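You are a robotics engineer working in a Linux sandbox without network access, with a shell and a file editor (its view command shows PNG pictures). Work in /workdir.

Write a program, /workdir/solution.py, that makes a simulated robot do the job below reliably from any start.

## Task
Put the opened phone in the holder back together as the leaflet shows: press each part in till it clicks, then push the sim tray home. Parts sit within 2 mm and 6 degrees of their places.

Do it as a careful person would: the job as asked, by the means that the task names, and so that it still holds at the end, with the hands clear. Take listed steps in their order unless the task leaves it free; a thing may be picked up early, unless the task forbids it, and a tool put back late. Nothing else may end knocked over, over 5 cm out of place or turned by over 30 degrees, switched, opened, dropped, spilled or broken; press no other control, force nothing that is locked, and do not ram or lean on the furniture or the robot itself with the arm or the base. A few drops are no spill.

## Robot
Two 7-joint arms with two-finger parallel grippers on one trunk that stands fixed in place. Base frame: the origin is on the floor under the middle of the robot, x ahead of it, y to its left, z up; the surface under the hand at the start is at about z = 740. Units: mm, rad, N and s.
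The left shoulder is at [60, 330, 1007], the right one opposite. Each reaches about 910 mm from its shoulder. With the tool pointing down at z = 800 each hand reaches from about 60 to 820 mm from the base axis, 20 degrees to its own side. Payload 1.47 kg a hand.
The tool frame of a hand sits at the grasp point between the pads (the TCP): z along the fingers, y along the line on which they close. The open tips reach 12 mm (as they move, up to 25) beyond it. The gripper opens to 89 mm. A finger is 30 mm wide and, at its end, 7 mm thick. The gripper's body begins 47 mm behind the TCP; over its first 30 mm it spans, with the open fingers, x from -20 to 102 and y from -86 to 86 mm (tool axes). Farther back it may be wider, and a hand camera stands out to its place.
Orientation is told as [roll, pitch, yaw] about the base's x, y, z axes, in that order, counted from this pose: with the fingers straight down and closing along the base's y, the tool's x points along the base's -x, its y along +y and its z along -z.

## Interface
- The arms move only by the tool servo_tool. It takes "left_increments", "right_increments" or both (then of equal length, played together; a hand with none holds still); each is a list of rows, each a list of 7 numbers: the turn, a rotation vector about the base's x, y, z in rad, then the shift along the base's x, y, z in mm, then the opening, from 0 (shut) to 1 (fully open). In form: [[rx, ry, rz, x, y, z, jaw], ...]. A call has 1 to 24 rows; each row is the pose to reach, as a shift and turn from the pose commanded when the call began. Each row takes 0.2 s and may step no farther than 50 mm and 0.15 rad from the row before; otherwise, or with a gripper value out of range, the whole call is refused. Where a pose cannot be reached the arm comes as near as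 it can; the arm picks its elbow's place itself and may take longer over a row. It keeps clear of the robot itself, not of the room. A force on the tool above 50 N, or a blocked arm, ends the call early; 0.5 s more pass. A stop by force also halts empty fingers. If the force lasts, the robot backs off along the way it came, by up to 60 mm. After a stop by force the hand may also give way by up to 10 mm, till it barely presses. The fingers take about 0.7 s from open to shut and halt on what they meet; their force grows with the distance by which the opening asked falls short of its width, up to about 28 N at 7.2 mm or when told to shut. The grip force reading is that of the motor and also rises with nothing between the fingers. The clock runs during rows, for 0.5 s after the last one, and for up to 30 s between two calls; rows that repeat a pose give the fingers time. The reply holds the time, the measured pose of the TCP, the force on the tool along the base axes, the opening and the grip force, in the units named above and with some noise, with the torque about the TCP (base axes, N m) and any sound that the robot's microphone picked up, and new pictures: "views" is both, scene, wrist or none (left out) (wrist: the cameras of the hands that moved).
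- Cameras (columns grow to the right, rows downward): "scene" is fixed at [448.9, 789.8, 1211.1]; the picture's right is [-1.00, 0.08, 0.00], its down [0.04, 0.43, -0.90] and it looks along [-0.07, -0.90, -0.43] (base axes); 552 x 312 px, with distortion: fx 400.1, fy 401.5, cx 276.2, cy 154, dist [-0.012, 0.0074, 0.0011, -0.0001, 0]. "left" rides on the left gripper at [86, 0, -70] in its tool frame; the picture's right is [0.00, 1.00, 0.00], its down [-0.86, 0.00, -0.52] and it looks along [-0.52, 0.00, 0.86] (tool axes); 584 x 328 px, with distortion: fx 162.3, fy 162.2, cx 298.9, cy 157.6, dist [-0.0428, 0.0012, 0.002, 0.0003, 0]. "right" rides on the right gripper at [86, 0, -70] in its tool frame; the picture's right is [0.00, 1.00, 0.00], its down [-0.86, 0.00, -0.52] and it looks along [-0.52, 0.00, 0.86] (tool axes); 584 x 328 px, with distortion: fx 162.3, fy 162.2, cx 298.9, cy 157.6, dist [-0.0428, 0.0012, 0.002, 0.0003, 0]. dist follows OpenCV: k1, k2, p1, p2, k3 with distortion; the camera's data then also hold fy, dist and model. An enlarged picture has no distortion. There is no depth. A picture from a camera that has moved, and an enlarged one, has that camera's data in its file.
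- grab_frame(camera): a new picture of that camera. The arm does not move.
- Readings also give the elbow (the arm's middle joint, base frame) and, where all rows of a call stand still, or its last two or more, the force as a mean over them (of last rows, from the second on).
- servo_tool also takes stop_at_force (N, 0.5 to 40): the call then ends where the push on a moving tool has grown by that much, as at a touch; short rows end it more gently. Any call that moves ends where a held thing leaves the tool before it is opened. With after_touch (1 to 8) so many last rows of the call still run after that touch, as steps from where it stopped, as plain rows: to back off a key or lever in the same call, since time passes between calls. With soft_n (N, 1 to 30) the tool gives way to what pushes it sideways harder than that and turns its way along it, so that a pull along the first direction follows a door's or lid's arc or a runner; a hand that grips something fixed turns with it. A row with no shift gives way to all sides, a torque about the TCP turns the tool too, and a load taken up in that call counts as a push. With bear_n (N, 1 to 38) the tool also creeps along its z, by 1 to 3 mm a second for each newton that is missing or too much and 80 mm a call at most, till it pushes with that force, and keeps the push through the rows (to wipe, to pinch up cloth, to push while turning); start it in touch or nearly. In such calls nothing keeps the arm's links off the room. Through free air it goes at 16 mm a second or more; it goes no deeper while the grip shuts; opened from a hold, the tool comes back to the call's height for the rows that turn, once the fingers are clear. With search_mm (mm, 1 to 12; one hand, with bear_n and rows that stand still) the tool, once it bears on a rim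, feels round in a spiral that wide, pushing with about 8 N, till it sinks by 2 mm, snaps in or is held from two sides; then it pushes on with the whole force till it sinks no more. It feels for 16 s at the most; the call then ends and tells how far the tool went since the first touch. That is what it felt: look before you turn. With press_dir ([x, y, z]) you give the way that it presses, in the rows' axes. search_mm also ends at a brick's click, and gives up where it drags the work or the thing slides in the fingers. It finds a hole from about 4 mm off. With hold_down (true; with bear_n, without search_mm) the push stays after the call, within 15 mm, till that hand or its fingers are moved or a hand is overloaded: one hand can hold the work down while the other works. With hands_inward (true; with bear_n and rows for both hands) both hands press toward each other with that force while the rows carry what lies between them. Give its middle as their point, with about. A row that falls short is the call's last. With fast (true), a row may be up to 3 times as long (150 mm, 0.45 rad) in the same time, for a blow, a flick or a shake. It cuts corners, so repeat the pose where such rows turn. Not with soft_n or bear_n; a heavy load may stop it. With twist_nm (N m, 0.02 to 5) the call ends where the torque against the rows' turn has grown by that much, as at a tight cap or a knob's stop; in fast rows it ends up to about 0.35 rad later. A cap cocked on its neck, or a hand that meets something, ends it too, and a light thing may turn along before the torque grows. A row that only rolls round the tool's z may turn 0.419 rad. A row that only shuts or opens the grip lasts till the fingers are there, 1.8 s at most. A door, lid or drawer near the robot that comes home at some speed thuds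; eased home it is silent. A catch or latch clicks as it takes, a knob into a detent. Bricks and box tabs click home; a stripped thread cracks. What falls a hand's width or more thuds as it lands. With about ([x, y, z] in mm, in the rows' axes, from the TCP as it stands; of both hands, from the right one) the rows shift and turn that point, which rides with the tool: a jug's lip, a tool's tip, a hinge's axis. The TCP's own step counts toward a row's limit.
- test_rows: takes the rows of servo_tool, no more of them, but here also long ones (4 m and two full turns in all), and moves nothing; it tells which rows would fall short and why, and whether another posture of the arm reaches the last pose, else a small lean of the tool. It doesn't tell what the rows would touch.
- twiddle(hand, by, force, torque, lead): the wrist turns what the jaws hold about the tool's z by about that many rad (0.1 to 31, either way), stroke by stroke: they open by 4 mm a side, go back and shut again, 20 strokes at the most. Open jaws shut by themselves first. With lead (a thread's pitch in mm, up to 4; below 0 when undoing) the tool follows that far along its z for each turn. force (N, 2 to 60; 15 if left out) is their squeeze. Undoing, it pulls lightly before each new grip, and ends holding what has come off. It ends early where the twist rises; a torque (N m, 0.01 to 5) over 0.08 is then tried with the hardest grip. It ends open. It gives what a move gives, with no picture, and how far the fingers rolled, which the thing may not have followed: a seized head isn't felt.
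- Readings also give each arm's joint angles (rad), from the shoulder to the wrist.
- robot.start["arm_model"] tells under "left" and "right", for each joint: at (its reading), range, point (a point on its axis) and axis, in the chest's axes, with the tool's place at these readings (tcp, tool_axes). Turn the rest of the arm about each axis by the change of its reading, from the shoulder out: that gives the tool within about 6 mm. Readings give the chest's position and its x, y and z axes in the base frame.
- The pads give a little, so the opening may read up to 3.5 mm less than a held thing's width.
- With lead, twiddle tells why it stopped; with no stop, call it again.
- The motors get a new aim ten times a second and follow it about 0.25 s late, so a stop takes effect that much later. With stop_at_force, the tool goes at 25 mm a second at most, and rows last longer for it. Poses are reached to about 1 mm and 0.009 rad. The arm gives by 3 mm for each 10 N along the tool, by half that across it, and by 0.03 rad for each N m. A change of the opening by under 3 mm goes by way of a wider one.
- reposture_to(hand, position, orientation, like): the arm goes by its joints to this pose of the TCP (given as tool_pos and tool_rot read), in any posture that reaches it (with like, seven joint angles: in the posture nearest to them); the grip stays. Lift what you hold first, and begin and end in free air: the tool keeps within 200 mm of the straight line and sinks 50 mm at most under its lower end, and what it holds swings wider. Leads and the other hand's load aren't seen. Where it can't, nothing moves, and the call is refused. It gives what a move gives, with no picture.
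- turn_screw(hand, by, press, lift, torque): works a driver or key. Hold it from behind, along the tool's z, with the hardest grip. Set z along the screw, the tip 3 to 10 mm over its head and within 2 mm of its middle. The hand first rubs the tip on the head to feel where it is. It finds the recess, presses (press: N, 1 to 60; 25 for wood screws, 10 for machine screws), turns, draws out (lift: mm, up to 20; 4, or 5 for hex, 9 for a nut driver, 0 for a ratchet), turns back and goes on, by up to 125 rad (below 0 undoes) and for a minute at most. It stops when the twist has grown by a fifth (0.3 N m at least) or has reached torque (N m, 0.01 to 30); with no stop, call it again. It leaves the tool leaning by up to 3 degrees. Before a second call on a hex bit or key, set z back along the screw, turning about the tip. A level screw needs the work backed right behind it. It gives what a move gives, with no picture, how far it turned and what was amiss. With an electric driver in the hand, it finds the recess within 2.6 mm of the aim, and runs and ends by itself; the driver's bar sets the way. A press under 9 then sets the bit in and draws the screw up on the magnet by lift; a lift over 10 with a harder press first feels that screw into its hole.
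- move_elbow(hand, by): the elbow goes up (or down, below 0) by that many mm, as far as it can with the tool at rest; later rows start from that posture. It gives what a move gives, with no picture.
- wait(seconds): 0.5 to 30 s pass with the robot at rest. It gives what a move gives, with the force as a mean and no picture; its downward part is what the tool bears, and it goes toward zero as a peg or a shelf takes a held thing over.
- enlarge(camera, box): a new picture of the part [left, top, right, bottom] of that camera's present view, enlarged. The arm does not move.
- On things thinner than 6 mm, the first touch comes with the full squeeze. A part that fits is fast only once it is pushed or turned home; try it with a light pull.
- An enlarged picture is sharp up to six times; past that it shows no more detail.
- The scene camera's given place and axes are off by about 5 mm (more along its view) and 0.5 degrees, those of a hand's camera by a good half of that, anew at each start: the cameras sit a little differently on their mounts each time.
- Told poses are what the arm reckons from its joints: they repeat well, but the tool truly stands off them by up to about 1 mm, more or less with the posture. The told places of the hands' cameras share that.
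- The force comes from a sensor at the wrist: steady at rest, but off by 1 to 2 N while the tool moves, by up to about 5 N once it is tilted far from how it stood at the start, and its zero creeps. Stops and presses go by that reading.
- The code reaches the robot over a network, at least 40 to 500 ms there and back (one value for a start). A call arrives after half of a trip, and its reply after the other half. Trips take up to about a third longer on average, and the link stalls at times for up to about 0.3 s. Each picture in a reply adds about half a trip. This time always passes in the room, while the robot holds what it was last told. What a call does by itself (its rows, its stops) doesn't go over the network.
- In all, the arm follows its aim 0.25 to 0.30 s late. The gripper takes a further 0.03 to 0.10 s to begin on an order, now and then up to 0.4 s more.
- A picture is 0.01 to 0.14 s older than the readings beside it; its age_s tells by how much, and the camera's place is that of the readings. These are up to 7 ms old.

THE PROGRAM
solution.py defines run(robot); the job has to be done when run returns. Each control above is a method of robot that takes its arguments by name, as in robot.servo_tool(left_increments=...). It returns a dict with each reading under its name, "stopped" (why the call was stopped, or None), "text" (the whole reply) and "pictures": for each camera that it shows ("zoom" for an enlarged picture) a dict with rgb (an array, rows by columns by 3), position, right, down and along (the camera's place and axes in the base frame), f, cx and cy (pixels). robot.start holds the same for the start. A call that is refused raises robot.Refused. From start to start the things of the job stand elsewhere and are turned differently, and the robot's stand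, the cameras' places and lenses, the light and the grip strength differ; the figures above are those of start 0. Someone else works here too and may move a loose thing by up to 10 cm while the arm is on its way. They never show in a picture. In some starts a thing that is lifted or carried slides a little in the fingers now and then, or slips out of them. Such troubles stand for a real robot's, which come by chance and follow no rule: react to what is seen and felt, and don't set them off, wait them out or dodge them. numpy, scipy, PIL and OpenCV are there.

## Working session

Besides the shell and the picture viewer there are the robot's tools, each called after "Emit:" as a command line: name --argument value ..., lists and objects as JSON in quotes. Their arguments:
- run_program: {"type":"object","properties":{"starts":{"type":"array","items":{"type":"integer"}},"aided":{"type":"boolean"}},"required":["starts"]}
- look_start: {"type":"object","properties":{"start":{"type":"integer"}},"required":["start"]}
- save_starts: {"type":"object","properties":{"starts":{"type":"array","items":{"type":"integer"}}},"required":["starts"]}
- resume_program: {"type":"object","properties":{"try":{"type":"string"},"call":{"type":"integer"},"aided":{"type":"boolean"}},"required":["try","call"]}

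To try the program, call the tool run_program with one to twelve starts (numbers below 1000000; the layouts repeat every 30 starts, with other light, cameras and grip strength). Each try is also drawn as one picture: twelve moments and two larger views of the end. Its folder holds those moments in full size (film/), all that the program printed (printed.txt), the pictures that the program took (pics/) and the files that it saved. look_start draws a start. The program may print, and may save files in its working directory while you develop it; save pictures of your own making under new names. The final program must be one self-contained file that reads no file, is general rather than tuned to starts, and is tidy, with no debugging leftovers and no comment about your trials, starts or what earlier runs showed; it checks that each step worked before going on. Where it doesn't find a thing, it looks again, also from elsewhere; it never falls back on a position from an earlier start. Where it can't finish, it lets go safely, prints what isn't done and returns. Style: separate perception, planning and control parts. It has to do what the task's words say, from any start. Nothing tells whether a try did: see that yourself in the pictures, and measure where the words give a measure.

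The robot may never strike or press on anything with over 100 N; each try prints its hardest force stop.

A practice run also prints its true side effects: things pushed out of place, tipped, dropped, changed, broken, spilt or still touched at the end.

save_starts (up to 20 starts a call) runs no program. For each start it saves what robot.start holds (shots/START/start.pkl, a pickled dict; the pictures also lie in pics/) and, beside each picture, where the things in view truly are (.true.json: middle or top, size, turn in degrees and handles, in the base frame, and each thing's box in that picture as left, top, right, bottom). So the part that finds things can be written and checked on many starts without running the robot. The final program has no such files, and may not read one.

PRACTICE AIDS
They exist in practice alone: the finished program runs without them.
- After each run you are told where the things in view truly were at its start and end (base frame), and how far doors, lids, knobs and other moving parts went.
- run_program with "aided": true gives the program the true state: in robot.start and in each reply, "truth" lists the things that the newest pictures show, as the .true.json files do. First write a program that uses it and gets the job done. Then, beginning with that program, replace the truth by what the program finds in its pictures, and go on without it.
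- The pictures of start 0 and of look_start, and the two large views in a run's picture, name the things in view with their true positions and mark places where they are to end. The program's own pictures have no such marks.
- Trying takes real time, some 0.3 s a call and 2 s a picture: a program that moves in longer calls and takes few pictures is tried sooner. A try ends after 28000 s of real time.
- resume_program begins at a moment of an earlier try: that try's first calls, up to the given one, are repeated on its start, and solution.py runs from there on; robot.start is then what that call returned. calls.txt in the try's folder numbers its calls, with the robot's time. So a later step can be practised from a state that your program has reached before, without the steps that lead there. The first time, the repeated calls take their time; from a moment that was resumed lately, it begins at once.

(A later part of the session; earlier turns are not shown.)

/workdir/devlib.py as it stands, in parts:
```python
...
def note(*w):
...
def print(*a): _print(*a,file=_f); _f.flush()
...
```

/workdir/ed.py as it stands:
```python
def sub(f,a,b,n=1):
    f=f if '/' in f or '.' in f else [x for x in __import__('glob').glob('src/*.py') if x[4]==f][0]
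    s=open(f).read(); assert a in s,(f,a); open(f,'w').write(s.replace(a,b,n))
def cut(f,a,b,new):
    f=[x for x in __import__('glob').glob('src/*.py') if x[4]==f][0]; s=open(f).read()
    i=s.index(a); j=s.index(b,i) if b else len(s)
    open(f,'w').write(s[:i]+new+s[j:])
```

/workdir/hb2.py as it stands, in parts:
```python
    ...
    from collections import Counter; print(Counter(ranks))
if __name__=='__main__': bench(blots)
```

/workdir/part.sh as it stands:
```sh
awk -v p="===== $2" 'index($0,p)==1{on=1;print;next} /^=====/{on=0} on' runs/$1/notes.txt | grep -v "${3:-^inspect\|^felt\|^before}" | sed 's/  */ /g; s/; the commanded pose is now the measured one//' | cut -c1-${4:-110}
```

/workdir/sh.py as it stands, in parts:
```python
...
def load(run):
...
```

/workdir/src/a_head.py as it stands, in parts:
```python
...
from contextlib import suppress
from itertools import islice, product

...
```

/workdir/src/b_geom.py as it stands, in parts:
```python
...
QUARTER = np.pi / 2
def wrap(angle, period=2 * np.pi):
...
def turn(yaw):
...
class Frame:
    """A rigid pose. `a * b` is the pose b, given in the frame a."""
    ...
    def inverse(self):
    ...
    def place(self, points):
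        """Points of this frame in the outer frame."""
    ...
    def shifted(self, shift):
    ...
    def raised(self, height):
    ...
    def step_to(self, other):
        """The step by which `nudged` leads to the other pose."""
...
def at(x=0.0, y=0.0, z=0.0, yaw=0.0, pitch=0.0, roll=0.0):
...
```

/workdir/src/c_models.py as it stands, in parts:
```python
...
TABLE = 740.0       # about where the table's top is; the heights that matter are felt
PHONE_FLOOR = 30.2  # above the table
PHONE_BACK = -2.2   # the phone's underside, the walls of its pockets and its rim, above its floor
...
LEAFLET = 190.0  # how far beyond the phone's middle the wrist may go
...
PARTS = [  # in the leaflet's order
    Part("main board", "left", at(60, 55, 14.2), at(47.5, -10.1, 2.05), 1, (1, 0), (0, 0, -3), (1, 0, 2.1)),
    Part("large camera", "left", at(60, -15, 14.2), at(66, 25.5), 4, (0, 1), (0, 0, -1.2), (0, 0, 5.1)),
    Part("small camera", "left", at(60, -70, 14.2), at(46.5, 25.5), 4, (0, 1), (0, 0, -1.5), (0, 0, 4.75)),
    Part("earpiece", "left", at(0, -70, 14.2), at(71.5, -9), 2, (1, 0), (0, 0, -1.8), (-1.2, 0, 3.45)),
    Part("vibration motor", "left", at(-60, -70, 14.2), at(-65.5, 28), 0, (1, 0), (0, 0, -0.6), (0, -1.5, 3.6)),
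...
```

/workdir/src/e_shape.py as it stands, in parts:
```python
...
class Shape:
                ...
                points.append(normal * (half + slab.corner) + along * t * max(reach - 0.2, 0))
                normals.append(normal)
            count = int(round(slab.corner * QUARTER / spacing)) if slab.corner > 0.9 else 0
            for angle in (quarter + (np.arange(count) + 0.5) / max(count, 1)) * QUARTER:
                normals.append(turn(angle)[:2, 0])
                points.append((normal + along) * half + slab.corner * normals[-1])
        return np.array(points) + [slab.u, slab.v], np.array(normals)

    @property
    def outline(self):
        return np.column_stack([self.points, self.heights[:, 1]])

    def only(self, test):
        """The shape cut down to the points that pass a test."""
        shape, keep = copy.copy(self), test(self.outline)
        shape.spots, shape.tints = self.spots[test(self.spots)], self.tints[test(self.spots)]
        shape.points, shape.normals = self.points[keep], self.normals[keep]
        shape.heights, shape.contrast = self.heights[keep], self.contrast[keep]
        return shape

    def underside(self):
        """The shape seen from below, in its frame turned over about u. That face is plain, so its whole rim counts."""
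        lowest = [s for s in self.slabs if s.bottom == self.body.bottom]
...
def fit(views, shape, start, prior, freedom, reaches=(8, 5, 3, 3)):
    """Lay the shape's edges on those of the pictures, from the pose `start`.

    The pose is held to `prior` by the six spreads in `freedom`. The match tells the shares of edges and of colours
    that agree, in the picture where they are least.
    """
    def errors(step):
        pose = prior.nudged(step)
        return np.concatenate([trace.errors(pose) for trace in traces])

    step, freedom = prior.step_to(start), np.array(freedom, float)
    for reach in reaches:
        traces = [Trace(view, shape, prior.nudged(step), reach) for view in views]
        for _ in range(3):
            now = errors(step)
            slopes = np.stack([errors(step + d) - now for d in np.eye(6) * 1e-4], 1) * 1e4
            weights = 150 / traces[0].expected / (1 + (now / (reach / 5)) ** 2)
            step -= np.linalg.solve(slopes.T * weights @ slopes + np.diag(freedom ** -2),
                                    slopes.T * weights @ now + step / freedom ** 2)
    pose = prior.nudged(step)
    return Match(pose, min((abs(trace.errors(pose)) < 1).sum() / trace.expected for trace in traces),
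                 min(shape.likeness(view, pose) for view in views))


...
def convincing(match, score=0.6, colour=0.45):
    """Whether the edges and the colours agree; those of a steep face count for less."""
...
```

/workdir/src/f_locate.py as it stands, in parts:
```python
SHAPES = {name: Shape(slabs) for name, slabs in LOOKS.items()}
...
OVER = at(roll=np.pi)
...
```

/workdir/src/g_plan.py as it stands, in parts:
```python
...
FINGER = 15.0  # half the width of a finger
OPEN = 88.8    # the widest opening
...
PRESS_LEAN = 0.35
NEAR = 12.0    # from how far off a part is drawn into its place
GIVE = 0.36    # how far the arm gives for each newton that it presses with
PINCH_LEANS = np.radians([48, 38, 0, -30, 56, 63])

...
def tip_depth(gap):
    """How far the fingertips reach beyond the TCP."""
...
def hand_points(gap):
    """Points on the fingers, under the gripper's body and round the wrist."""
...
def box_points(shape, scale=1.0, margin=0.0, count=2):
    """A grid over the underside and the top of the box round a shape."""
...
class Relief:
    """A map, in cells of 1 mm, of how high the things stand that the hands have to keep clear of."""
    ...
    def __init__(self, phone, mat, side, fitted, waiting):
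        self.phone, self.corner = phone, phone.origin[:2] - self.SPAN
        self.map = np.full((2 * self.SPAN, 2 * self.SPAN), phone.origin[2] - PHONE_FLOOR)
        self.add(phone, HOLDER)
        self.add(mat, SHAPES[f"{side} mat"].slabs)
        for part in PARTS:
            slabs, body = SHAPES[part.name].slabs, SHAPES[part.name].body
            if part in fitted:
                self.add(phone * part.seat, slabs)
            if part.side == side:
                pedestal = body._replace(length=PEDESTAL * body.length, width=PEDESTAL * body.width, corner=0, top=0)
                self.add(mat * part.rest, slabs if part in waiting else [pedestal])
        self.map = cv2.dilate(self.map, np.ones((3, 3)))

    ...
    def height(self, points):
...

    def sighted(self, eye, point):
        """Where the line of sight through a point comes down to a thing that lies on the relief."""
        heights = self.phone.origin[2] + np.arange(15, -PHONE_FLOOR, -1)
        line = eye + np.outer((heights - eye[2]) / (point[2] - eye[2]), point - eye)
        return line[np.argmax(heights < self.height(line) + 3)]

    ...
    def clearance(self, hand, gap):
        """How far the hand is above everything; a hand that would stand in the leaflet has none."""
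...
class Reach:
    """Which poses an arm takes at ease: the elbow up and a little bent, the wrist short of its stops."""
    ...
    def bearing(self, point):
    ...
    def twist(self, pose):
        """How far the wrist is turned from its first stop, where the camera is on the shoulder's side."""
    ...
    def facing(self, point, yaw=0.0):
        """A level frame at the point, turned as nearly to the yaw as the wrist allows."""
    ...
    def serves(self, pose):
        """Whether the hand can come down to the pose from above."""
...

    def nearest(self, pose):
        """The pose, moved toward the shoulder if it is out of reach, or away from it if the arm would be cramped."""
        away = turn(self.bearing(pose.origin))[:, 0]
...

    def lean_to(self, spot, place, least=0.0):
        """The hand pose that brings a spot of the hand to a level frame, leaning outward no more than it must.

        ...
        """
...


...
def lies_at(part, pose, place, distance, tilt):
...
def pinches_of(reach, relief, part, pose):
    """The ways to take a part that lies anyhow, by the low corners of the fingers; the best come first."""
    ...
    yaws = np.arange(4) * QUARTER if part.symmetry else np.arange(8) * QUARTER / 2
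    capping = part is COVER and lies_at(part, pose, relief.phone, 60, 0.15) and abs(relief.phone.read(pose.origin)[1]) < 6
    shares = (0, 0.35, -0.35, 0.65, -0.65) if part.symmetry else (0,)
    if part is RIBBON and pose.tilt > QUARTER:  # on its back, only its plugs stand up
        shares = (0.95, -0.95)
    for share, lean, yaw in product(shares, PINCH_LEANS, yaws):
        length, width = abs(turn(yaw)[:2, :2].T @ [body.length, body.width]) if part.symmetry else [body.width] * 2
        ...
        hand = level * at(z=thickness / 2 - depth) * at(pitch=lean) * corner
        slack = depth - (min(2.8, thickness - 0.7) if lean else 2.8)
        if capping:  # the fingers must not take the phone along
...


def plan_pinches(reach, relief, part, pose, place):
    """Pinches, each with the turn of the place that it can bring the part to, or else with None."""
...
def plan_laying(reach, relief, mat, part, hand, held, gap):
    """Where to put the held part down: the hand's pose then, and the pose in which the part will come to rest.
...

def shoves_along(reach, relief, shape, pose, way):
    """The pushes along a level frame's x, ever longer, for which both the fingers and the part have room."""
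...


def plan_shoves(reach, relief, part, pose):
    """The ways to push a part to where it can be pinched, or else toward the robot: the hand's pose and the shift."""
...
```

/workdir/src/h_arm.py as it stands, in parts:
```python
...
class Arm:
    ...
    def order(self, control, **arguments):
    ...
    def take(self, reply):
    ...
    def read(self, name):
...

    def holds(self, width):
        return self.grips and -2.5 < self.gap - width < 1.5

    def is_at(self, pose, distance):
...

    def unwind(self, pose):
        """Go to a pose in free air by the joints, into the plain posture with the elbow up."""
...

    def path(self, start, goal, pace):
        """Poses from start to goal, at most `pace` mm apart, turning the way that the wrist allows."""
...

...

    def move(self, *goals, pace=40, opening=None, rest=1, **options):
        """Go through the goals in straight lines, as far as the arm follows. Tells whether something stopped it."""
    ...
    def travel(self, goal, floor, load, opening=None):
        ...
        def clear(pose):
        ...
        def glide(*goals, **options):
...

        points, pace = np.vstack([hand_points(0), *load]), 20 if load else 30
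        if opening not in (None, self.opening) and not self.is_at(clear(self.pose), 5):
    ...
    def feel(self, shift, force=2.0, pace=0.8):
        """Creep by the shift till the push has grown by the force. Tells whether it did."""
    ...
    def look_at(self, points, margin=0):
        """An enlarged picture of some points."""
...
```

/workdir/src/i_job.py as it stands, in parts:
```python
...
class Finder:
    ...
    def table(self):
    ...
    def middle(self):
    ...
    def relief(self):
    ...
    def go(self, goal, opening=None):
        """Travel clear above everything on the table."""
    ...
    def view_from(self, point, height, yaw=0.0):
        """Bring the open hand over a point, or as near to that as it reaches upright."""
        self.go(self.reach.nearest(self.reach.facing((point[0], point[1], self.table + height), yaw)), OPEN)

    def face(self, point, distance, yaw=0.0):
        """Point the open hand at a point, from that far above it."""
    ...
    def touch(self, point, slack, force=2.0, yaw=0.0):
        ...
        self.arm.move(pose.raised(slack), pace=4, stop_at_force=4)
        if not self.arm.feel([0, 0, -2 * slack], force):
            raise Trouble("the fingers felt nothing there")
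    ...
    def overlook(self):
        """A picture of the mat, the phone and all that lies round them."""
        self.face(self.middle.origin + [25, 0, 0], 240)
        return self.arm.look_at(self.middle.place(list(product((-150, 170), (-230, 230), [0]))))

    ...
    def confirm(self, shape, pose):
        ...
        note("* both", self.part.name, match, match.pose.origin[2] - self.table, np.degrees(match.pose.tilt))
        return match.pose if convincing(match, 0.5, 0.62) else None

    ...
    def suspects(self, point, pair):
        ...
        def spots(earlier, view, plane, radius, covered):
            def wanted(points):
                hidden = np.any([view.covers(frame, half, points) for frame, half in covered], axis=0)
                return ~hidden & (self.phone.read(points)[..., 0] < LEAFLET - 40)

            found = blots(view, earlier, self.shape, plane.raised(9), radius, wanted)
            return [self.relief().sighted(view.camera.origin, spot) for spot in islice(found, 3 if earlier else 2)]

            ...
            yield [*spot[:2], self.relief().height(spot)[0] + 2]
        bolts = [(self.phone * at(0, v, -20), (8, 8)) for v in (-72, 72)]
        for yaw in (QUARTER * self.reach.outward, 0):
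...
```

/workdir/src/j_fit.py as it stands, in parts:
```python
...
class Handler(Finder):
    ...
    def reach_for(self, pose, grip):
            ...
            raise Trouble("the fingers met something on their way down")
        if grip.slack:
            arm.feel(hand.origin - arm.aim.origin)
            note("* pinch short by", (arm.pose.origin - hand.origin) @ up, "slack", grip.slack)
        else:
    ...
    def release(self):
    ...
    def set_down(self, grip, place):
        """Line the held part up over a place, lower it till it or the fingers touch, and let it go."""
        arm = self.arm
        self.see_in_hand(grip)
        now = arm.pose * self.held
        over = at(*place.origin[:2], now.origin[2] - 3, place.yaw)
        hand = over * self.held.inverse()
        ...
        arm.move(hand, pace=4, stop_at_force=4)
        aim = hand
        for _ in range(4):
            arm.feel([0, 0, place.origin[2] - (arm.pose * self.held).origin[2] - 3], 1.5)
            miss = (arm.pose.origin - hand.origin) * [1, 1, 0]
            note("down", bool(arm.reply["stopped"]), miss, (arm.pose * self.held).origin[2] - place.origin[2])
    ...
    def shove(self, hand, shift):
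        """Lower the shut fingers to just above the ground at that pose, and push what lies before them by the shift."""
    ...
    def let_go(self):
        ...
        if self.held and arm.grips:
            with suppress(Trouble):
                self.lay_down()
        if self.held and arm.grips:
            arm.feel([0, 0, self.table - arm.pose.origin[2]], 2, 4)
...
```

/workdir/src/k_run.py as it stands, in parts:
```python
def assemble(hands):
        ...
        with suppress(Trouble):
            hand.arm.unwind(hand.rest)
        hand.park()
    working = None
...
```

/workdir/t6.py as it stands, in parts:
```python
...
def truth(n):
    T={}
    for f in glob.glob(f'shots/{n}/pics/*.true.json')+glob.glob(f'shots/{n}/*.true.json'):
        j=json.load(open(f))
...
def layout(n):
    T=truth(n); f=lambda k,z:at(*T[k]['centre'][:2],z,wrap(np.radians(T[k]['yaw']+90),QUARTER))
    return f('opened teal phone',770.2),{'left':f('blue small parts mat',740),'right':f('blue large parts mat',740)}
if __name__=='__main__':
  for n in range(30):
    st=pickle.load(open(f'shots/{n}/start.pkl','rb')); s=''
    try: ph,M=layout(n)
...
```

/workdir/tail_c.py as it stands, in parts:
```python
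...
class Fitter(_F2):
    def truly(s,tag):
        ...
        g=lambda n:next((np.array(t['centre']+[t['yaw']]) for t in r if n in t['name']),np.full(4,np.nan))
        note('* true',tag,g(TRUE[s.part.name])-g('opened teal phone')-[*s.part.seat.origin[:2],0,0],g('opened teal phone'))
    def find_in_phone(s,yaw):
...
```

```bash
cd /workdir
python - <<'E'
from ed import *
sub('i','''[0, 0, -2 * slack], force)''','''[0, 0, -2 * slack - force], force)''')
# no-touch set-down
sub('j','''        """Line the held part up over a place, lower it till it or the fingers touch, and let it go."""
''','''        """Line the held part up over a place, lower it till it or the fingers touch, and let it go.

        Leaning fingers stop short over a pocket: their corner would spring the parts beside it.
        """
''')
sub('j','''        aim = hand
        for _ in range(4):
            arm.feel([0, 0, place.origin[2] - (arm.pose * self.held).origin[2] - 3], 1.5)
''','''        aim, drop = hand, over.origin[2] - place.origin[2] + 3
        if grip.slack and self.part not in (RIBBON, COVER, TRAY):
            drop = min(drop - 5, self.relief().clearance(hand, arm.gap + 5) - 1.2)
        for _ in range(4):
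            touched = arm.feel([0, 0, hand.origin[2] - drop - arm.aim.origin[2]], 1.5)
''')
sub('j','''        if grip.slack:
            arm.move(arm.aim.raised(0.7))
        self.release()''','''        if grip.slack and touched:
            arm.move(arm.aim.raised(0.7))
        self.release()''')
# ribbon
sub('g','''    if part is RIBBON and pose.tilt > QUARTER:  # on its back, only its plugs stand up
        shares = (0.95, -0.95)
''','''    if part is RIBBON and (pose.tilt > QUARTER or pose.origin[2] < relief.table + 7):  # only its plugs give a hold
        shares = (0.95, -0.95)
''')
sub('g','''        self.phone, self.corner = phone, phone.origin[:2] - self.SPAN
        self.map = np.full((2 * self.SPAN, 2 * self.SPAN), phone.origin[2] - PHONE_FLOOR)
''','''        self.phone, self.corner, self.table = phone, phone.origin[:2] - self.SPAN, phone.origin[2] - PHONE_FLOOR
        self.map = np.full((2 * self.SPAN, 2 * self.SPAN), self.table)
''')
sub('g','''    capping = part is COVER and lies_at(part, pose, relief.phone, 60, 0.15) and abs(relief.phone.read(pose.origin)[1]) < 6
''','''    astride = abs(relief.phone.read(pose.origin)[1]) < 6
    capping = part is COVER and astride and lies_at(part, pose, relief.phone, 60, 0.15)
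''')
# unwinding
cut('h','    def unwind(self, pose):','    def path(','''    def unwind(self, *poses):
        """Go by the joints into the plain posture with the elbow up, at the first of these poses to which a way leads."""
        reach = self.reach
        for pose in poses:
            like = [-reach.outward * reach.bearing(pose.origin), 0.4, 0, 1.9, 0, 1, reach.twist(pose) - np.pi]
            with suppress(Trouble):
                self.take(self.order(self.robot.reposture_to, hand=self.side, position=pose.origin.tolist(),
                                     orientation=Rotation.from_matrix(pose.axes).as_euler("xyz").tolist(),
                                     like=[float(angle) for angle in like]))
                self.aim = self.pose
                return

''')
cut('h','''        points, pace = np.vstack([hand_points(0), *load])''','''        for _ in range(3):
            if self.is_at(goal, 1):''','''        def cross(**options):
            glide(*map(clear, [self.aim, *self.path(self.aim, goal, pace - 1)]), **options)

        points, pace = np.vstack([hand_points(0), *load]), 20 if load else 30
        if opening not in (None, self.opening) and not self.is_at(clear(self.pose), 5):
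            glide(clear(self.aim), rest=0)
        cross(opening=opening)
        if not self.is_at(clear(goal), 6) or not load and self.contorted:
            note("* unwinding", self.read("joint angles"), clear(goal).step_to(self.pose))
            glide(clear(self.aim).raised(40))
            self.unwind(clear(goal).raised(40), *(self.reach.upright(clear(end).raised(100).origin, end.yaw)
                                                  for end in (self.pose, goal)))
            cross()
''')
sub('h','''    def holds(self, width):''','''    @property
    def contorted(self):
        """Whether the shoulder has swung round or the wrist has flipped over."""
        joints = self.read("joint angles")
        return abs(joints[0]) > 2.2 or joints[5] < -1.1

    def holds(self, width):''')
cut('g','    def nearest(self, pose):','    def lean_to(','''    def upright(self, point, yaw):
        """An upright pose at a point; nearer to the shoulder if that is out of reach, farther if the arm is cramped."""
        away = turn(self.bearing(point))[:, 0]
        pose = self.facing(point, yaw).shifted(away * max(450 - (point - self.shoulder) @ away, 0))
        return next(filter(self.allows, (pose.shifted(-back * away) for back in range(0, 400, 5))), pose)

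''')
sub('i','''self.go(self.reach.nearest(self.reach.facing((point[0], point[1], self.table + height), yaw)), OPEN)''','''self.go(self.reach.upright((point[0], point[1], self.table + height), yaw), OPEN)''')
sub('k','''        with suppress(Trouble):
            hand.arm.unwind(hand.rest)
''','''        hand.arm.unwind(hand.rest)
''')
E
grep -n "nearest\|unwind" src/*.py devlib.py | cut -c1-140; ./part.sh 052_start467 "vibration motor" | grep "found\|suspect" | head -20; ./part.sh 052_start455 "vibration motor" | tail -28
```

```text
src/g_plan.py:288:    """Poses on the mat where the part would lie flat with room round it, the nearest to a point and a yaw first."""
src/h_arm.py:84:    def unwind(self, *poses):
src/h_arm.py:136:            note("* unwinding", self.read("joint angles"), clear(goal).step_to(self.pose))
src/h_arm.py:138:            self.unwind(clear(goal).raised(40), *(self.reach.upright(clear(end).raised(100).origin, end.yaw)
src/j_fit.py:302:        """Press again what has been heard to spring out, beginning with the parts nearest to the one in work."""
src/k_run.py:5:        hand.arm.unwind(hand.rest)
suspect vibration motor [ 460.5 69.4 741.2 -171.6] s0.46 c0.31 0.00 #85
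suspect vibration motor [ 462. 69.4 742. -176.6] s0.89 c1.00 0.00 #86
* found [-49.38 120.13 1.51] tilt 179 err [ 1. -0. -0.] true tilt 180 816s
suspect vibration motor [445.1 52.4 739.8 170. ] s0.41 c0.31 0.00 #91
suspect vibration motor [ 445. 52.4 742.9 -176.8] s0.77 c1.00 0.00 #92
* found [-65.34 102.8 1.87] tilt 173 err [ 1. -1. 0.] true tilt 180 870s
suspect vibration motor [ 450.8 134.4 743.5 -118.4] s0.88 c0.87 0.00 #100
* found [-59.96 184.72 6.3 ] tilt 0 err [-0. -1. 1.] true tilt 0 961s
suspect vibration motor [ 575. -54.4 777.7 -150. ] s0.33 c0.27 7.33 #105
suspect vibration motor [579.4 -52.8 777. -36. ] s0.47 c1.00 58.73 #106
suspect vibration motor [ 544.1 -41.4 774. -148.9] s0.33 c0.29 4.23 #107
suspect vibration motor [ 516.4 -47.1 811.8 -179.9] s0.57 c1.00 44.67 #108
suspect vibration motor [546.2 -46.8 777.8 179.4] s0.33 c0.31 13.36 #109
suspect vibration motor [545.6 -41.5 772.9 176. ] s0.44 c1.00 0.00 #110
suspect vibration motor [447.1 42.9 745.2 -1.1] s0.23 c0.31 124.13 #111
suspect vibration motor [446.3 45.9 745.6 -24.2] s0.53 c1.00 126.64 #112
suspect vibration motor [ 448.9 48.2 742.2 -180. ] s0.00 c0.31 0.00 #113
suspect vibration motor [ 449.2 48.2 742.2 -180. ] s0.00 c1.00 0.00 #114
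suspect vibration motor [470.7 138.3 755.7 -10.8] s0.40 c0.00 82.55 #115
suspect vibration motor [474.7 138.4 745.5 16.9] s0.48 c1.00 74.21 #116
suspect vibration motor [ 514.2 -122.8 742.1 178.5] s0.90 c1.00 4.62 #100
confirm vibration motor [ -1.7 0.8 -2.8 -0.3 -0.9 -17.6] s0.90 c1.00 #101
confirm vibration motor [ 7.3 -4.9 -2.2 -0.6 -2.6 -1.4] s0.82 c1.00 #102
* both vibration motor [ 510.4 -123.5 747.7 178.8] s0.46 c1.00 7.60 1.72
suspect vibration motor [ 510.5 -124.6 748.2 163.9] s0.59 c0.31 68.24 #103
suspect vibration motor [ 510.7 -125.5 749.9 -148.6] s0.61 c1.00 0.00 #104
suspect vibration motor [ 510.6 -123.2 745.6 -169.1] s0.59 c0.31 0.00 #105
suspect vibration motor [ 510.1 -124.3 746.6 -167.5] s0.82 c1.00 0.00 #106
confirm vibration motor [ -3.6 -0.1 -3.5 0. 0. 165.7] s0.82 c1.00 #107
confirm vibration motor [-2.6 5.7 -3.9 0. 0. -0.6] s0.76 c1.00 #108
* both vibration motor [ 510.4 -123.4 747.4 17.4] s0.53 c1.00 7.29 3.29
suspect vibration motor [ 280.6 -104. 745.5 -177.8] s0.22 c0.31 18.37 #109
suspect vibration motor [ 270.4 -111.7 747. 179.2] s0.76 c1.00 56.39 #110
confirm vibration motor [ 11.6 -17.1 1.6 57.3 -18.3 -7.4] s0.75 c1.00 #111
confirm vibration motor [ 19.3 -10.4 -0. -47.5 93. -10.3] s0.15 c1.00 #112
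suspect vibration motor [ 286.1 -103.9 738.4 -172.7] s0.22 c0.31 90.55 #113
suspect vibration motor [ 288. -104.7 742. 138.3] s0.24 c1.00 67.04 #114
hunt vibration motor #115
blot 1.49 [278.29 -19.94 749.08]
blot 1.44 [ 274.77 -204.16 749.08]
suspect vibration motor [280.3 -13.2 743. 179.2] s0.21 c0.31 21.14 #116
suspect vibration motor [ 283. -12.2 744.1 -178.7] s0.26 c1.00 9.36 #117
suspect vibration motor [ 264.4 -214.6 750.4 155.3] s0.31 c0.31 52.32 #118
suspect vibration motor [ 282.7 -207. 743.4 -120. ] s0.27 c0.89 0.00 #119
* TRUTH [{'centre': [395.0, -38.0, 745.0], 'yaw': 127.0, 'tilt': 97, 'foot_top_z': [738.0, 752.0], 'size': [10
RETRY it is nowhere to be seen
TROUBLE it is nowhere to be seen
* TRUTH [{'centre': [395.0, -38.0, 745.0], 'yaw': 127.0, 'tilt': 97, 'foot_top_z': [738.0, 752.0], 'size': [10
```

```bash
cd /workdir && ./part.sh 052_start455 "vibration motor" | grep "^hunt\|^blot\|^overview"; ./part.sh 052_start467 "vibration motor" | grep "^hunt\|^blot\|^overview\|found" | sed -n '8,24p'; python lz.py 052_start455 2 1.1 $(./part.sh 052_start455 "vibration motor" | grep "^hunt\|^overview" | grep -o '#[0-9]*' | tr -d '#' | sed -n '1p;3,5p')
```

```text
overview vibration motor #39
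hunt vibration motor #44
blot 1.27 [486.63 49.94 749.08]
blot 0.30 [452.98 -48.42 749.08]
blot 0.28 [449.3 -87.78 749.08]
hunt vibration motor #50
blot 0.81 [549.48 206. 749.08]
blot 0.51 [517.5 240.99 749.08]
blot 0.41 [451.94 -55.49 749.08]
hunt vibration motor #61
blot 1.30 [ 500.01 -130.44 749.08]
blot 1.24 [ 278.04 -103.79 749.08]
hunt vibration motor #77
blot 1.49 [278.28 -26.36 749.08]
blot 1.38 [ 274.69 -203.52 749.08]
hunt vibration motor #83
blot 0.78 [549.6 205.38 749.08]
blot 0.44 [514.55 234.7 749.08]
blot 0.41 [534.61 268.67 749.08]
hunt vibration motor #98
blot 1.27 [ 501.69 -131.64 749.08]
blot 1.27 [ 277.31 -102.5 749.08]
hunt vibration motor #115
blot 1.49 [278.29 -19.94 749.08]
blot 1.44 [ 274.77 -204.16 749.08]
blot 1.35 [445.87 52.13 749.21]
blot 0.39 [543.44 -61.93 749.21]
blot 0.35 [572.88 -32.58 749.21]
* found [-65.34 102.8 1.87] tilt 173 err [ 1. -1. 0.] true tilt 180 870s
hunt vibration motor #99
blot 0.82 [449.79 133.25 749.21]
blot 0.41 [459.17 -55.55 749.21]
blot 0.40 [501.76 281.08 749.21]
* found [-59.96 184.72 6.3 ] tilt 0 err [-0. -1. 1.] true tilt 0 961s
hunt vibration motor #104
blot 0.53 [584.43 -68.2 749.21]
blot 0.27 [542.79 -62.53 749.21]
hunt vibration motor #117
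blot 1.23 [274.45 -54.9 749.21]
blot 1.19 [528.88 14.16 749.21]
hunt vibration motor #131
blot 1.47 [284.35 32.13 749.21]
```

View /workdir/pics/a.png

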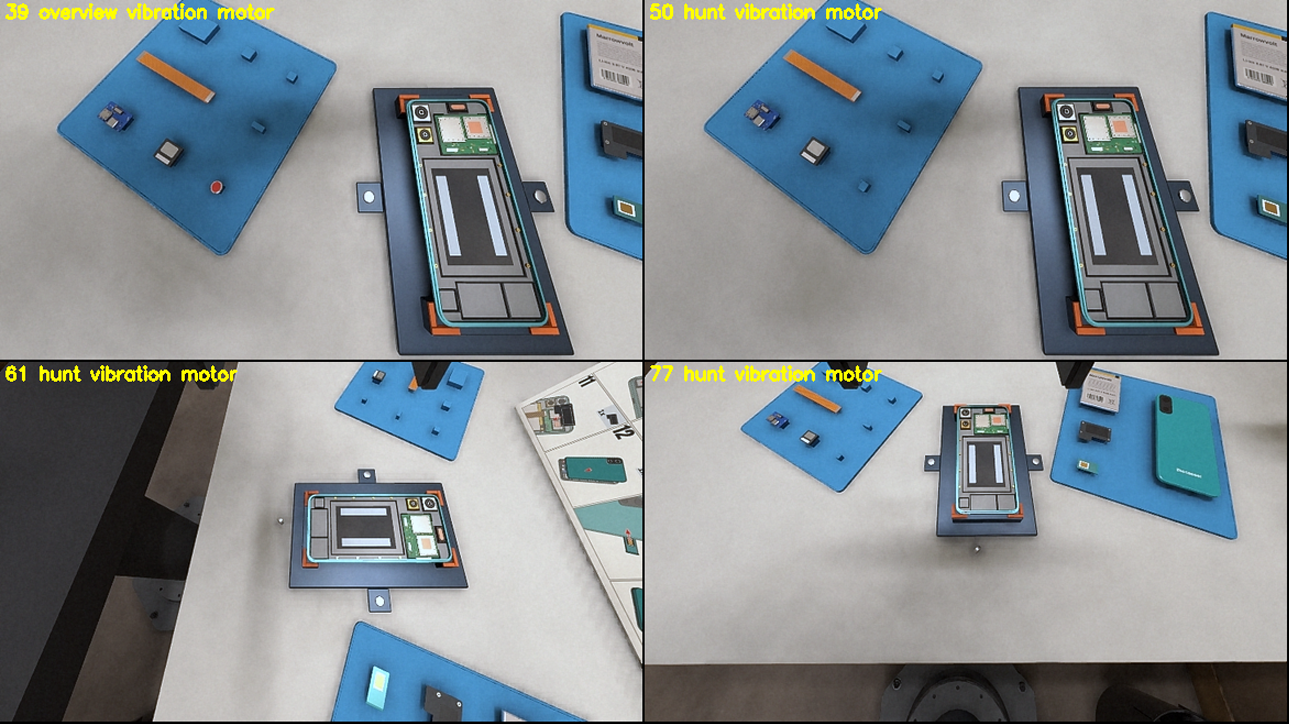

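```bash
cd /workdir && python - <<'E'
from ed import *
sub('i','''return ~hidden & (self.phone.read(points)[..., 0] < LEAFLET - 40)''','''return ~hidden & (points[..., 0] > TABLE_FRONT) & (self.phone.read(points)[..., 0] < LEAFLET - 40)''')
sub('i','''for spot in islice(found, 3 if earlier else 2)]''','''for spot in islice(found, 3)]''')
sub('i','''(8, 8)) for v in (-72, 72)]''','''(11, 11)) for v in (-73, 73)]''')
sub('i','''self.face(self.middle.origin + [25, 0, 0], 240)
        return self.arm.look_at(self.middle.place(list(product((-150, 170), (-230, 230), [0]))))''','''self.face(self.middle.origin, 240)
        return self.arm.look_at(self.middle.place(list(product((-170, 170), (-230, 230), [0]))))''')
sub('i','''        return match.pose if convincing(match, 0.5, 0.62) else None''','''        grounded = self.relief().bears(match.pose.place(box_points(shape, count=9)))
        return match.pose if grounded and convincing(match, 0.5, 0.62) else None''')
sub('g','''    def sighted(self, eye, point):''','''    def bears(self, points):
        """Whether a thing of these points may rest there: neither in the air nor under the table."""
        return (points[:, 2] - self.height(points)).min() < 8 and points[:, 2].min() > self.table - 8

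    def sighted(self, eye, point):''')
sub('c','''PHONE_FLOOR = 30.2  # above the table''','''TABLE_FRONT = 300.0  # it begins a little nearer to the robot than that
PHONE_FLOOR = 30.2  # above the table''')
E
cat > pb.py <<'E'
# offline coverage of the recovery planner
from core_dev import *
import json,time,collections
from scipy.optimize import linprog
from multiprocessing import Pool
def layout(n):
    T={}
    for f in glob.glob(f'shots/{n}/pics/*.true.json'):
        for t in json.load(open(f))['things']: T[t['name']]=t
    g=lambda k,z:at(*T[k]['centre'][:2],z,np.radians(T[k]['yaw']+90))
    return pickle.load(open(f'shots/{n}/start.pkl','rb')),g('opened teal phone',770.2),{'left':g('blue small parts mat',740),'right':g('blue large parts mat',740)}
def settle(relief,part,x,y,yaw,flip):
    sh=SHAPES[part.name]; P=at(x,y,0,yaw); pts=P.place(box_points(sh,1,-1.2,15))[::2]; h=relief.height(pts)
    d=pts[:,:2]-[x,y]; r=linprog([1,0,0],-np.c_[np.ones(len(d)),d],-h,bounds=[(None,None)]*3)
    if r.x is None: return None
    z,a,b=r.x; n=np.array([-a,-b,1]); n/=np.linalg.norm(n)
    if n[2]<.8: return None
    R=Rotation.from_rotvec(np.cross([0,0,1],n)/max(np.hypot(*n[:2]),1e-9)*np.arccos(n[2])).as_matrix()
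    F=Frame([x,y,z],R@turn(yaw))
    return F*at(z=sh.heights.max())*OVER if flip else F
def case(k):
    rnd=np.random.default_rng(k); part=PARTS[k%12]; n=int(rnd.integers(30)); st,phone,mats=layout(n); mat=mats[part.side]; i=PARTS.index(part)
    reach=Reach(st,part.side); relief=Relief(phone,mat,part.side,PARTS[:i],PARTS[i+1:]); seat=phone*part.seat; rest=mat*part.rest
    for _ in range(50):
        f=rnd.uniform(0,1); p=rest.origin+f*(seat.origin-rest.origin)+rnd.normal(0,12,3); flip=rnd.random()<(.35 if SHAPES[part.name].radius<20 else .08*(part is not COVER))
        pose=settle(relief,part,*p[:2],rest.yaw+f*wrap(seat.yaw-rest.yaw)+rnd.normal(0,.3 if SHAPES[part.name].radius>20 else 2),flip)
        if pose: break
    return part,n,reach,relief,mat,seat,rest,pose,flip
def sim(k):
    part,n,reach,relief,mat,seat,rest,pose,flip=case(k); log=[]; t=time.time(); p0=pose
    for step in range(8):
        if part is not TRAY and lies_at(part,pose,seat,NEAR,.6) and part not in(RIBBON,COVER): log.append('near'); break
        if lies_at(part,pose,rest,5,.08) and abs(pose.origin[2]-rest.origin[2])<3: log.append('rest'); break
        plans=plan_pinches(reach,relief,part,pose,rest if part is TRAY else seat)
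        if plans:
            grip,place=plans[0]
            if place is not None: log.append('p'); break
            try: hand,pose=plan_laying(reach,relief,mat,part,pose*grip.hand,grip.hand.inverse(),grip.width); log.append('lay'); flip=0; continue
            except Trouble: log.append('NOROOM'); break
        sh=plan_shoves(reach,relief,part,pose)
        if not sh:
            log.append('drag' if np.all(abs(relief.phone.read(pose.origin))<(80,38,14)) else 'NONE'); break
        log.append('sh'); q=pose.shifted(sh[0][1]*(1-3/np.linalg.norm(sh[0][1])))
        if min(pose.tilt,np.pi-pose.tilt)<1: pose=settle(relief,part,*q.origin[:2],np.arctan2(pose.axes[1,0],pose.axes[0,0]),flip) or q
        else: pose=q
    else: log.append('LOOP')
    return k,part.name,n,log,np.round(relief.phone.read(p0.origin)+[0,0,PHONE_FLOOR]),round(np.degrees(p0.tilt)),round(np.degrees(p0.yaw)),round(time.time()-t,1)
if __name__=='__main__':
    ks=[k for k in range(int(sys.argv[1])) if len(sys.argv)<3 or str(k%12) in sys.argv[2:]]
    R=Pool(2).map(sim,ks,4); bad=lambda r:r[3][-1] in('NOROOM','NONE','LOOP','drag')
    for p in PARTS:
        rs=[r for r in R if r[1]==p.name]
        if rs: print(p.name,len(rs),'bad',sum(map(bad,rs)),'shoves',sum('sh' in r[3] for r in rs),'lay',sum('lay' in r[3] for r in rs),'tmax',max(r[-1] for r in rs))
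    for r in sorted(R,key=lambda r:r[0]%12):
        if bad(r): print(*r)
E
time python pb.py 480
```

```text
multiprocessing.pool.RemoteTraceback: 
"""
Traceback (most recent call last):
  File "/workdir/pb.py", line 30, in sim
    part,n,reach,relief,mat,seat,rest,pose,flip=case(k); log=[]; t=time.time(); p0=pose
                                                ~~~~^^^
  File "/workdir/pb.py", line 22, in case
    rnd=np.random.default_rng(k); part=PARTS[k%12]; n=int(rnd.integers(30)); st,phone,mats=layout(n); mat=mats[part.side]; i=PARTS.index(part)
                                                                                           ~~~~~~^^^
  File "/workdir/pb.py", line 11, in layout
    return pickle.load(open(f'shots/{n}/start.pkl','rb')),g('opened teal phone',770.2),{'left':g('blue small parts mat',740),'right':g('blue large parts mat',740)}
                                                                                                                                     ~^^^^^^^^^^^^^^^^^^^^^^^^^^^^
  File "/workdir/pb.py", line 10, in <lambda>
    g=lambda k,z:at(*T[k]['centre'][:2],z,np.radians(T[k]['yaw']+90))
                     ~^^^
KeyError: 'blue large parts mat'
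"""

The above exception was the direct cause of the following exception:

Traceback (most recent call last):
  File "/workdir/pb.py", line 50, in <module>
    R=Pool(2).map(sim,ks,4); bad=lambda r:r[3][-1] in('NOROOM','NONE','LOOP','drag')
KeyError: 'blue large parts mat'

real	1m9.043s
user	2m13.747s
sys	0m1.497s
```

```bash
cd /workdir && python - <<'E'
s=open('pb.py').read()
s=s.replace("{'left':g('blue small parts mat',740),'right':g('blue large parts mat',740)}","{'left':g('blue small parts mat',740),'right':g('blue large parts mat',740) if 'blue large parts mat' in T else g('silver phone battery',754.2)*PARTS[7].rest.inverse()}")
open('pb.py','w').write(s)
E
time python pb.py 480 2>&1 | tail -70
```

```text
main board 40 bad 0 shoves 0 lay 11 tmax 0.8
large camera 40 bad 3 shoves 0 lay 14 tmax 2.2
small camera 40 bad 5 shoves 0 lay 17 tmax 1.7
earpiece 40 bad 3 shoves 0 lay 17 tmax 1.5
vibration motor 40 bad 3 shoves 1 lay 12 tmax 1.2
charging board 40 bad 0 shoves 0 lay 24 tmax 0.8
loudspeaker 40 bad 0 shoves 0 lay 12 tmax 1.4
battery 40 bad 0 shoves 0 lay 2 tmax 0.8
ribbon 40 bad 2 shoves 2 lay 3 tmax 0.4
shield 40 bad 2 shoves 4 lay 7 tmax 9.1
cover 40 bad 0 shoves 5 lay 0 tmax 4.4
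sim tray 40 bad 2 shoves 1 lay 15 tmax 0.9
61 large camera 12 ['NONE'] [61. 55. 10.] 0 151 0.2
109 large camera 16 ['NONE'] [59. 48. 15.] 180 0 0.2
457 large camera 8 ['NONE'] [74. 58. 10.] 0 -27 0.2
98 small camera 10 ['NONE'] [50. 50. 15.] 180 0 0.2
242 small camera 22 ['drag'] [47. 26. 32.] 0 138 0.2
302 small camera 24 ['NONE'] [20. 74.  5.] 180 0 0.2
362 small camera 22 ['NONE'] [59. 47. 10.] 0 -137 0.2
446 small camera 2 ['NONE'] [49. 48. 10.] 0 169 0.2
99 earpiece 28 ['NONE'] [53. 74. -0.] 0 -51 0.2
159 earpiece 26 ['NONE'] [64. 51. 10.] 0 -64 0.3
411 earpiece 6 ['NONE'] [92.  6. 10.] 0 -27 0.3
232 vibration motor 19 ['NONE'] [-83.  50.  14.] 180 0 0.1
292 vibration motor 29 ['NONE'] [-77.  70.   4.] 180 0 0.1
460 vibration motor 6 ['NONE'] [-54.  45.  10.] 0 -3 0.1
188 ribbon 12 ['NONE'] [  4. 100.  -0.] 0 25 0.1
200 ribbon 1 ['NONE'] [-42.  95.  -0.] 0 27 0.1
153 shield 20 ['NONE'] [ 34. -77.   6.] 16 -9 0.2
393 shield 20 ['NONE'] [  26. -105.   -0.] 0 -36 0.2
275 sim tray 6 ['sh', 'NONE'] [ 23. -75.   5.] 21 -75 0.9
395 sim tray 13 ['NONE'] [ 24. -76.   4.] 19 -73 0.3
real	1m54.465s
user	3m42.913s
sys	0m2.498s
```

```bash
cd /workdir && python - <<'E'
from ed import *
cut('g','def shoves_along(',None,'''def pushing_hands(points, way):
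    """Poses of the shut hand with a corner just behind some points and level with their top, to push along a frame's x."""
    points = way.read(points)
    for aside, roll, pitch in product((0, 6, -6), (0, 0.3, -0.3), (-PRESS_LEAN, PRESS_LEAN, 0.6)):
        x, _, z = points[abs(points[:, 1] - aside) < 7].T
        if len(x):
            corner = way * at(x.min() - 4, aside, z[x < x.min() + 2].max(), roll=roll) * at(yaw=np.pi * (pitch < 0))
            yield corner * at(pitch=pitch) * at(-np.sign(pitch) * FINGER, 0, tip_depth(0))


def shoves_along(reach, relief, shape, pose, way):
    """The pushes along a level frame's x, ever longer, for which both the fingers and the part have room."""
    def free(run):
        ahead = inner + run * way.axes[:, 0]
        return np.all(relief.height(ahead) < ahead[:, 2] + step) and relief.phone.read(ahead)[:, 0].max() < LEAFLET - 50

    inner, shoves = pose.place(box_points(shape, 1, -2, 15)), []
    step = 1.5 + max((relief.height(inner) - inner[:, 2]).max(), 0)
    runs = list(takewhile(free, range(5, 100, 5)))
    for hand in pushing_hands(pose.place(box_points(shape, count=15)), way):
        overlap, found = min(relief.clearance(hand, 0), 6), []
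        for run in runs:
            shift = (run + 4) * way.axes[:, 0]
            overlap = min(overlap, relief.clearance(hand.shifted(shift), 0))
            if overlap < 0.8 or not reach.serves(hand) or not reach.serves(hand.shifted(shift)):
                break
            if run % 15 == 10 or run == runs[-1]:
                found.append((hand.raised(-overlap), shift))
        shoves = max(shoves, found, key=len)
        if len(shoves) >= min(len(runs) // 3, 3) and shoves:
            break
    return shoves


def plan_shoves(reach, relief, part, pose):
    """The ways to push a part to where it can be pinched, or else toward the robot: the hand's pose and the shift."""
    def merit(shift):
        pinches = len(list(islice(pinches_of(reach, relief, part, pose.shifted(shift)), 4)))
        return 20 * pinches - np.linalg.norm(shift) / 5 if pinches else -shift[0] / 20 - 5

    shape, level = SHAPES[part.name], pose.axes[:, np.argmin(abs(pose.axes[2, :2]))]
    middle, rated = pose.place(box_points(shape)).mean(0), []
    for eighth, yaw in product(range(8), (np.arctan2(level[1], level[0]), relief.phone.yaw)):
        if eighth % 2 == 0 or yaw == relief.phone.yaw:
            shoves = shoves_along(reach, relief, shape, pose, at(*middle, yaw + eighth * QUARTER / 2))
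            rated += sorted(((merit(shove[1]), shove) for shove in shoves), key=lambda entry: -entry[0])[:1]
    return [shove for _, shove in sorted(rated, key=lambda entry: -entry[0])]
''')
sub('a','islice, product','islice, product, takewhile')
sub('g','np.radians([48, 38, 0, -30, 56, 63])','np.radians([48, 38, 0, -30, 56, 63, 10, -10])')
sub('g','(min(2.8, thickness - 0.7) if lean else 2.8)','(min(2.8, thickness - 0.7) if abs(lean) > 0.3 else 2.8)')
sub('g','''        shares = (0.95, -0.95)
''','''        shares = (0.95, -0.95) + shares * (pose.tilt < QUARTER)
''')
s=open('pb.py').read()
s=s.replace("if len(sys.argv)<3 or str(k%12) in sys.argv[2:]]","if len(sys.argv)<3 or str(k%12) in sys.argv[2:]] if sys.argv[1]!='0' else list(map(int,sys.argv[2:]))").replace("if bad(r): print","if bad(r) or sys.argv[1]=='0': print").replace('map(sim,ks,4)','map(sim,ks,1)')
open('pb.py','w').write(s)
E
time python pb.py 0 61 109 457 98 242 302 362 446 99 159 411 232 292 460 188 200 153 393 275 395 2>&1 | tail -20
```

```text
    plans=plan_pinches(reach,relief,part,pose,rest if part is TRAY else seat)
  File "/workdir/src/g_plan.py", line 266, in plan_pinches
    pinches = list(pinches_of(reach, relief, part, pose))
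  File "/workdir/src/g_plan.py", line 244, in pinches_of
    shares = (0.95, -0.95) + shares * (pose.tilt < QUARTER)
                             ~~~~~~~^~~~~~~~~~~~~~~~~~~~~~~
TypeError: can't multiply sequence by non-int of type 'numpy.bool'
"""

The above exception was the direct cause of the following exception:

Traceback (most recent call last):
  File "/workdir/pb.py", line 50, in <module>
    R=Pool(2).map(sim,ks,1); bad=lambda r:r[3][-1] in('NOROOM','NONE','LOOP','drag')
TypeError: can't multiply sequence by non-int of type 'numpy.bool'
real	0m26.233s
user	0m51.246s
sys	0m0.190s
```

```bash
cd /workdir && python - <<'E'
from ed import *
sub('g','''    if part is RIBBON and (pose.tilt > QUARTER or pose.origin[2] < relief.table + 7):  # only its plugs give a hold
        shares = (0.95, -0.95) + shares * (pose.tilt < QUARTER)
''','''    if part is RIBBON and pose.tilt > QUARTER:  # on its back, only its plugs stand up
        shares = (0.95, -0.95)
    elif part is RIBBON and pose.origin[2] < relief.table + 7:  # they give the best hold on flat ground
        shares = (0.95, -0.95, *shares)
''')
E
time python pb.py 0 61 109 457 98 242 302 362 446 99 159 411 232 292 460 188 200 153 393 275 395 2>&1 | tail -20
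```

```text
61 large camera 12 ['sh', 'p'] [61. 55. 10.] 0 151 2.9
109 large camera 16 ['sh', 'lay', 'p'] [59. 48. 15.] 180 0 3.1
457 large camera 8 ['p'] [74. 58. 10.] 0 -27 0.3
98 small camera 10 ['sh', 'lay', 'p'] [50. 50. 15.] 180 0 4.7
242 small camera 22 ['sh', 'p'] [47. 26. 32.] 0 138 3.0
302 small camera 24 ['sh', 'sh', 'lay', 'lay', 'p'] [20. 74.  5.] 180 0 3.5
362 small camera 22 ['sh', 'sh', 'sh', 'p'] [59. 47. 10.] 0 -137 8.2
446 small camera 2 ['p'] [49. 48. 10.] 0 169 0.2
99 earpiece 28 ['p'] [53. 74. -0.] 0 -51 0.3
159 earpiece 26 ['sh', 'sh', 'p'] [64. 51. 10.] 0 -64 8.5
411 earpiece 6 ['sh', 'p'] [92.  6. 10.] 0 -27 1.5
232 vibration motor 19 ['NOROOM'] [-83.  50.  14.] 180 0 0.9
292 vibration motor 29 ['NOROOM'] [-77.  70.   4.] 180 0 0.9
460 vibration motor 6 ['sh', 'p'] [-54.  45.  10.] 0 -3 2.1
188 ribbon 12 ['p'] [  4. 100.  -0.] 0 25 0.2
200 ribbon 1 ['p'] [-42.  95.  -0.] 0 27 0.2
153 shield 20 ['sh', 'p'] [ 34. -77.   6.] 16 -9 2.6
393 shield 20 ['sh', 'p'] [  26. -105.   -0.] 0 -36 1.3
275 sim tray 6 ['sh', 'p'] [ 23. -75.   5.] 21 -75 3.0
395 sim tray 13 ['sh', 'p'] [ 24. -76.   4.] 19 -73 2.0
real	0m25.880s
user	0m50.275s
sys	0m0.198s
```

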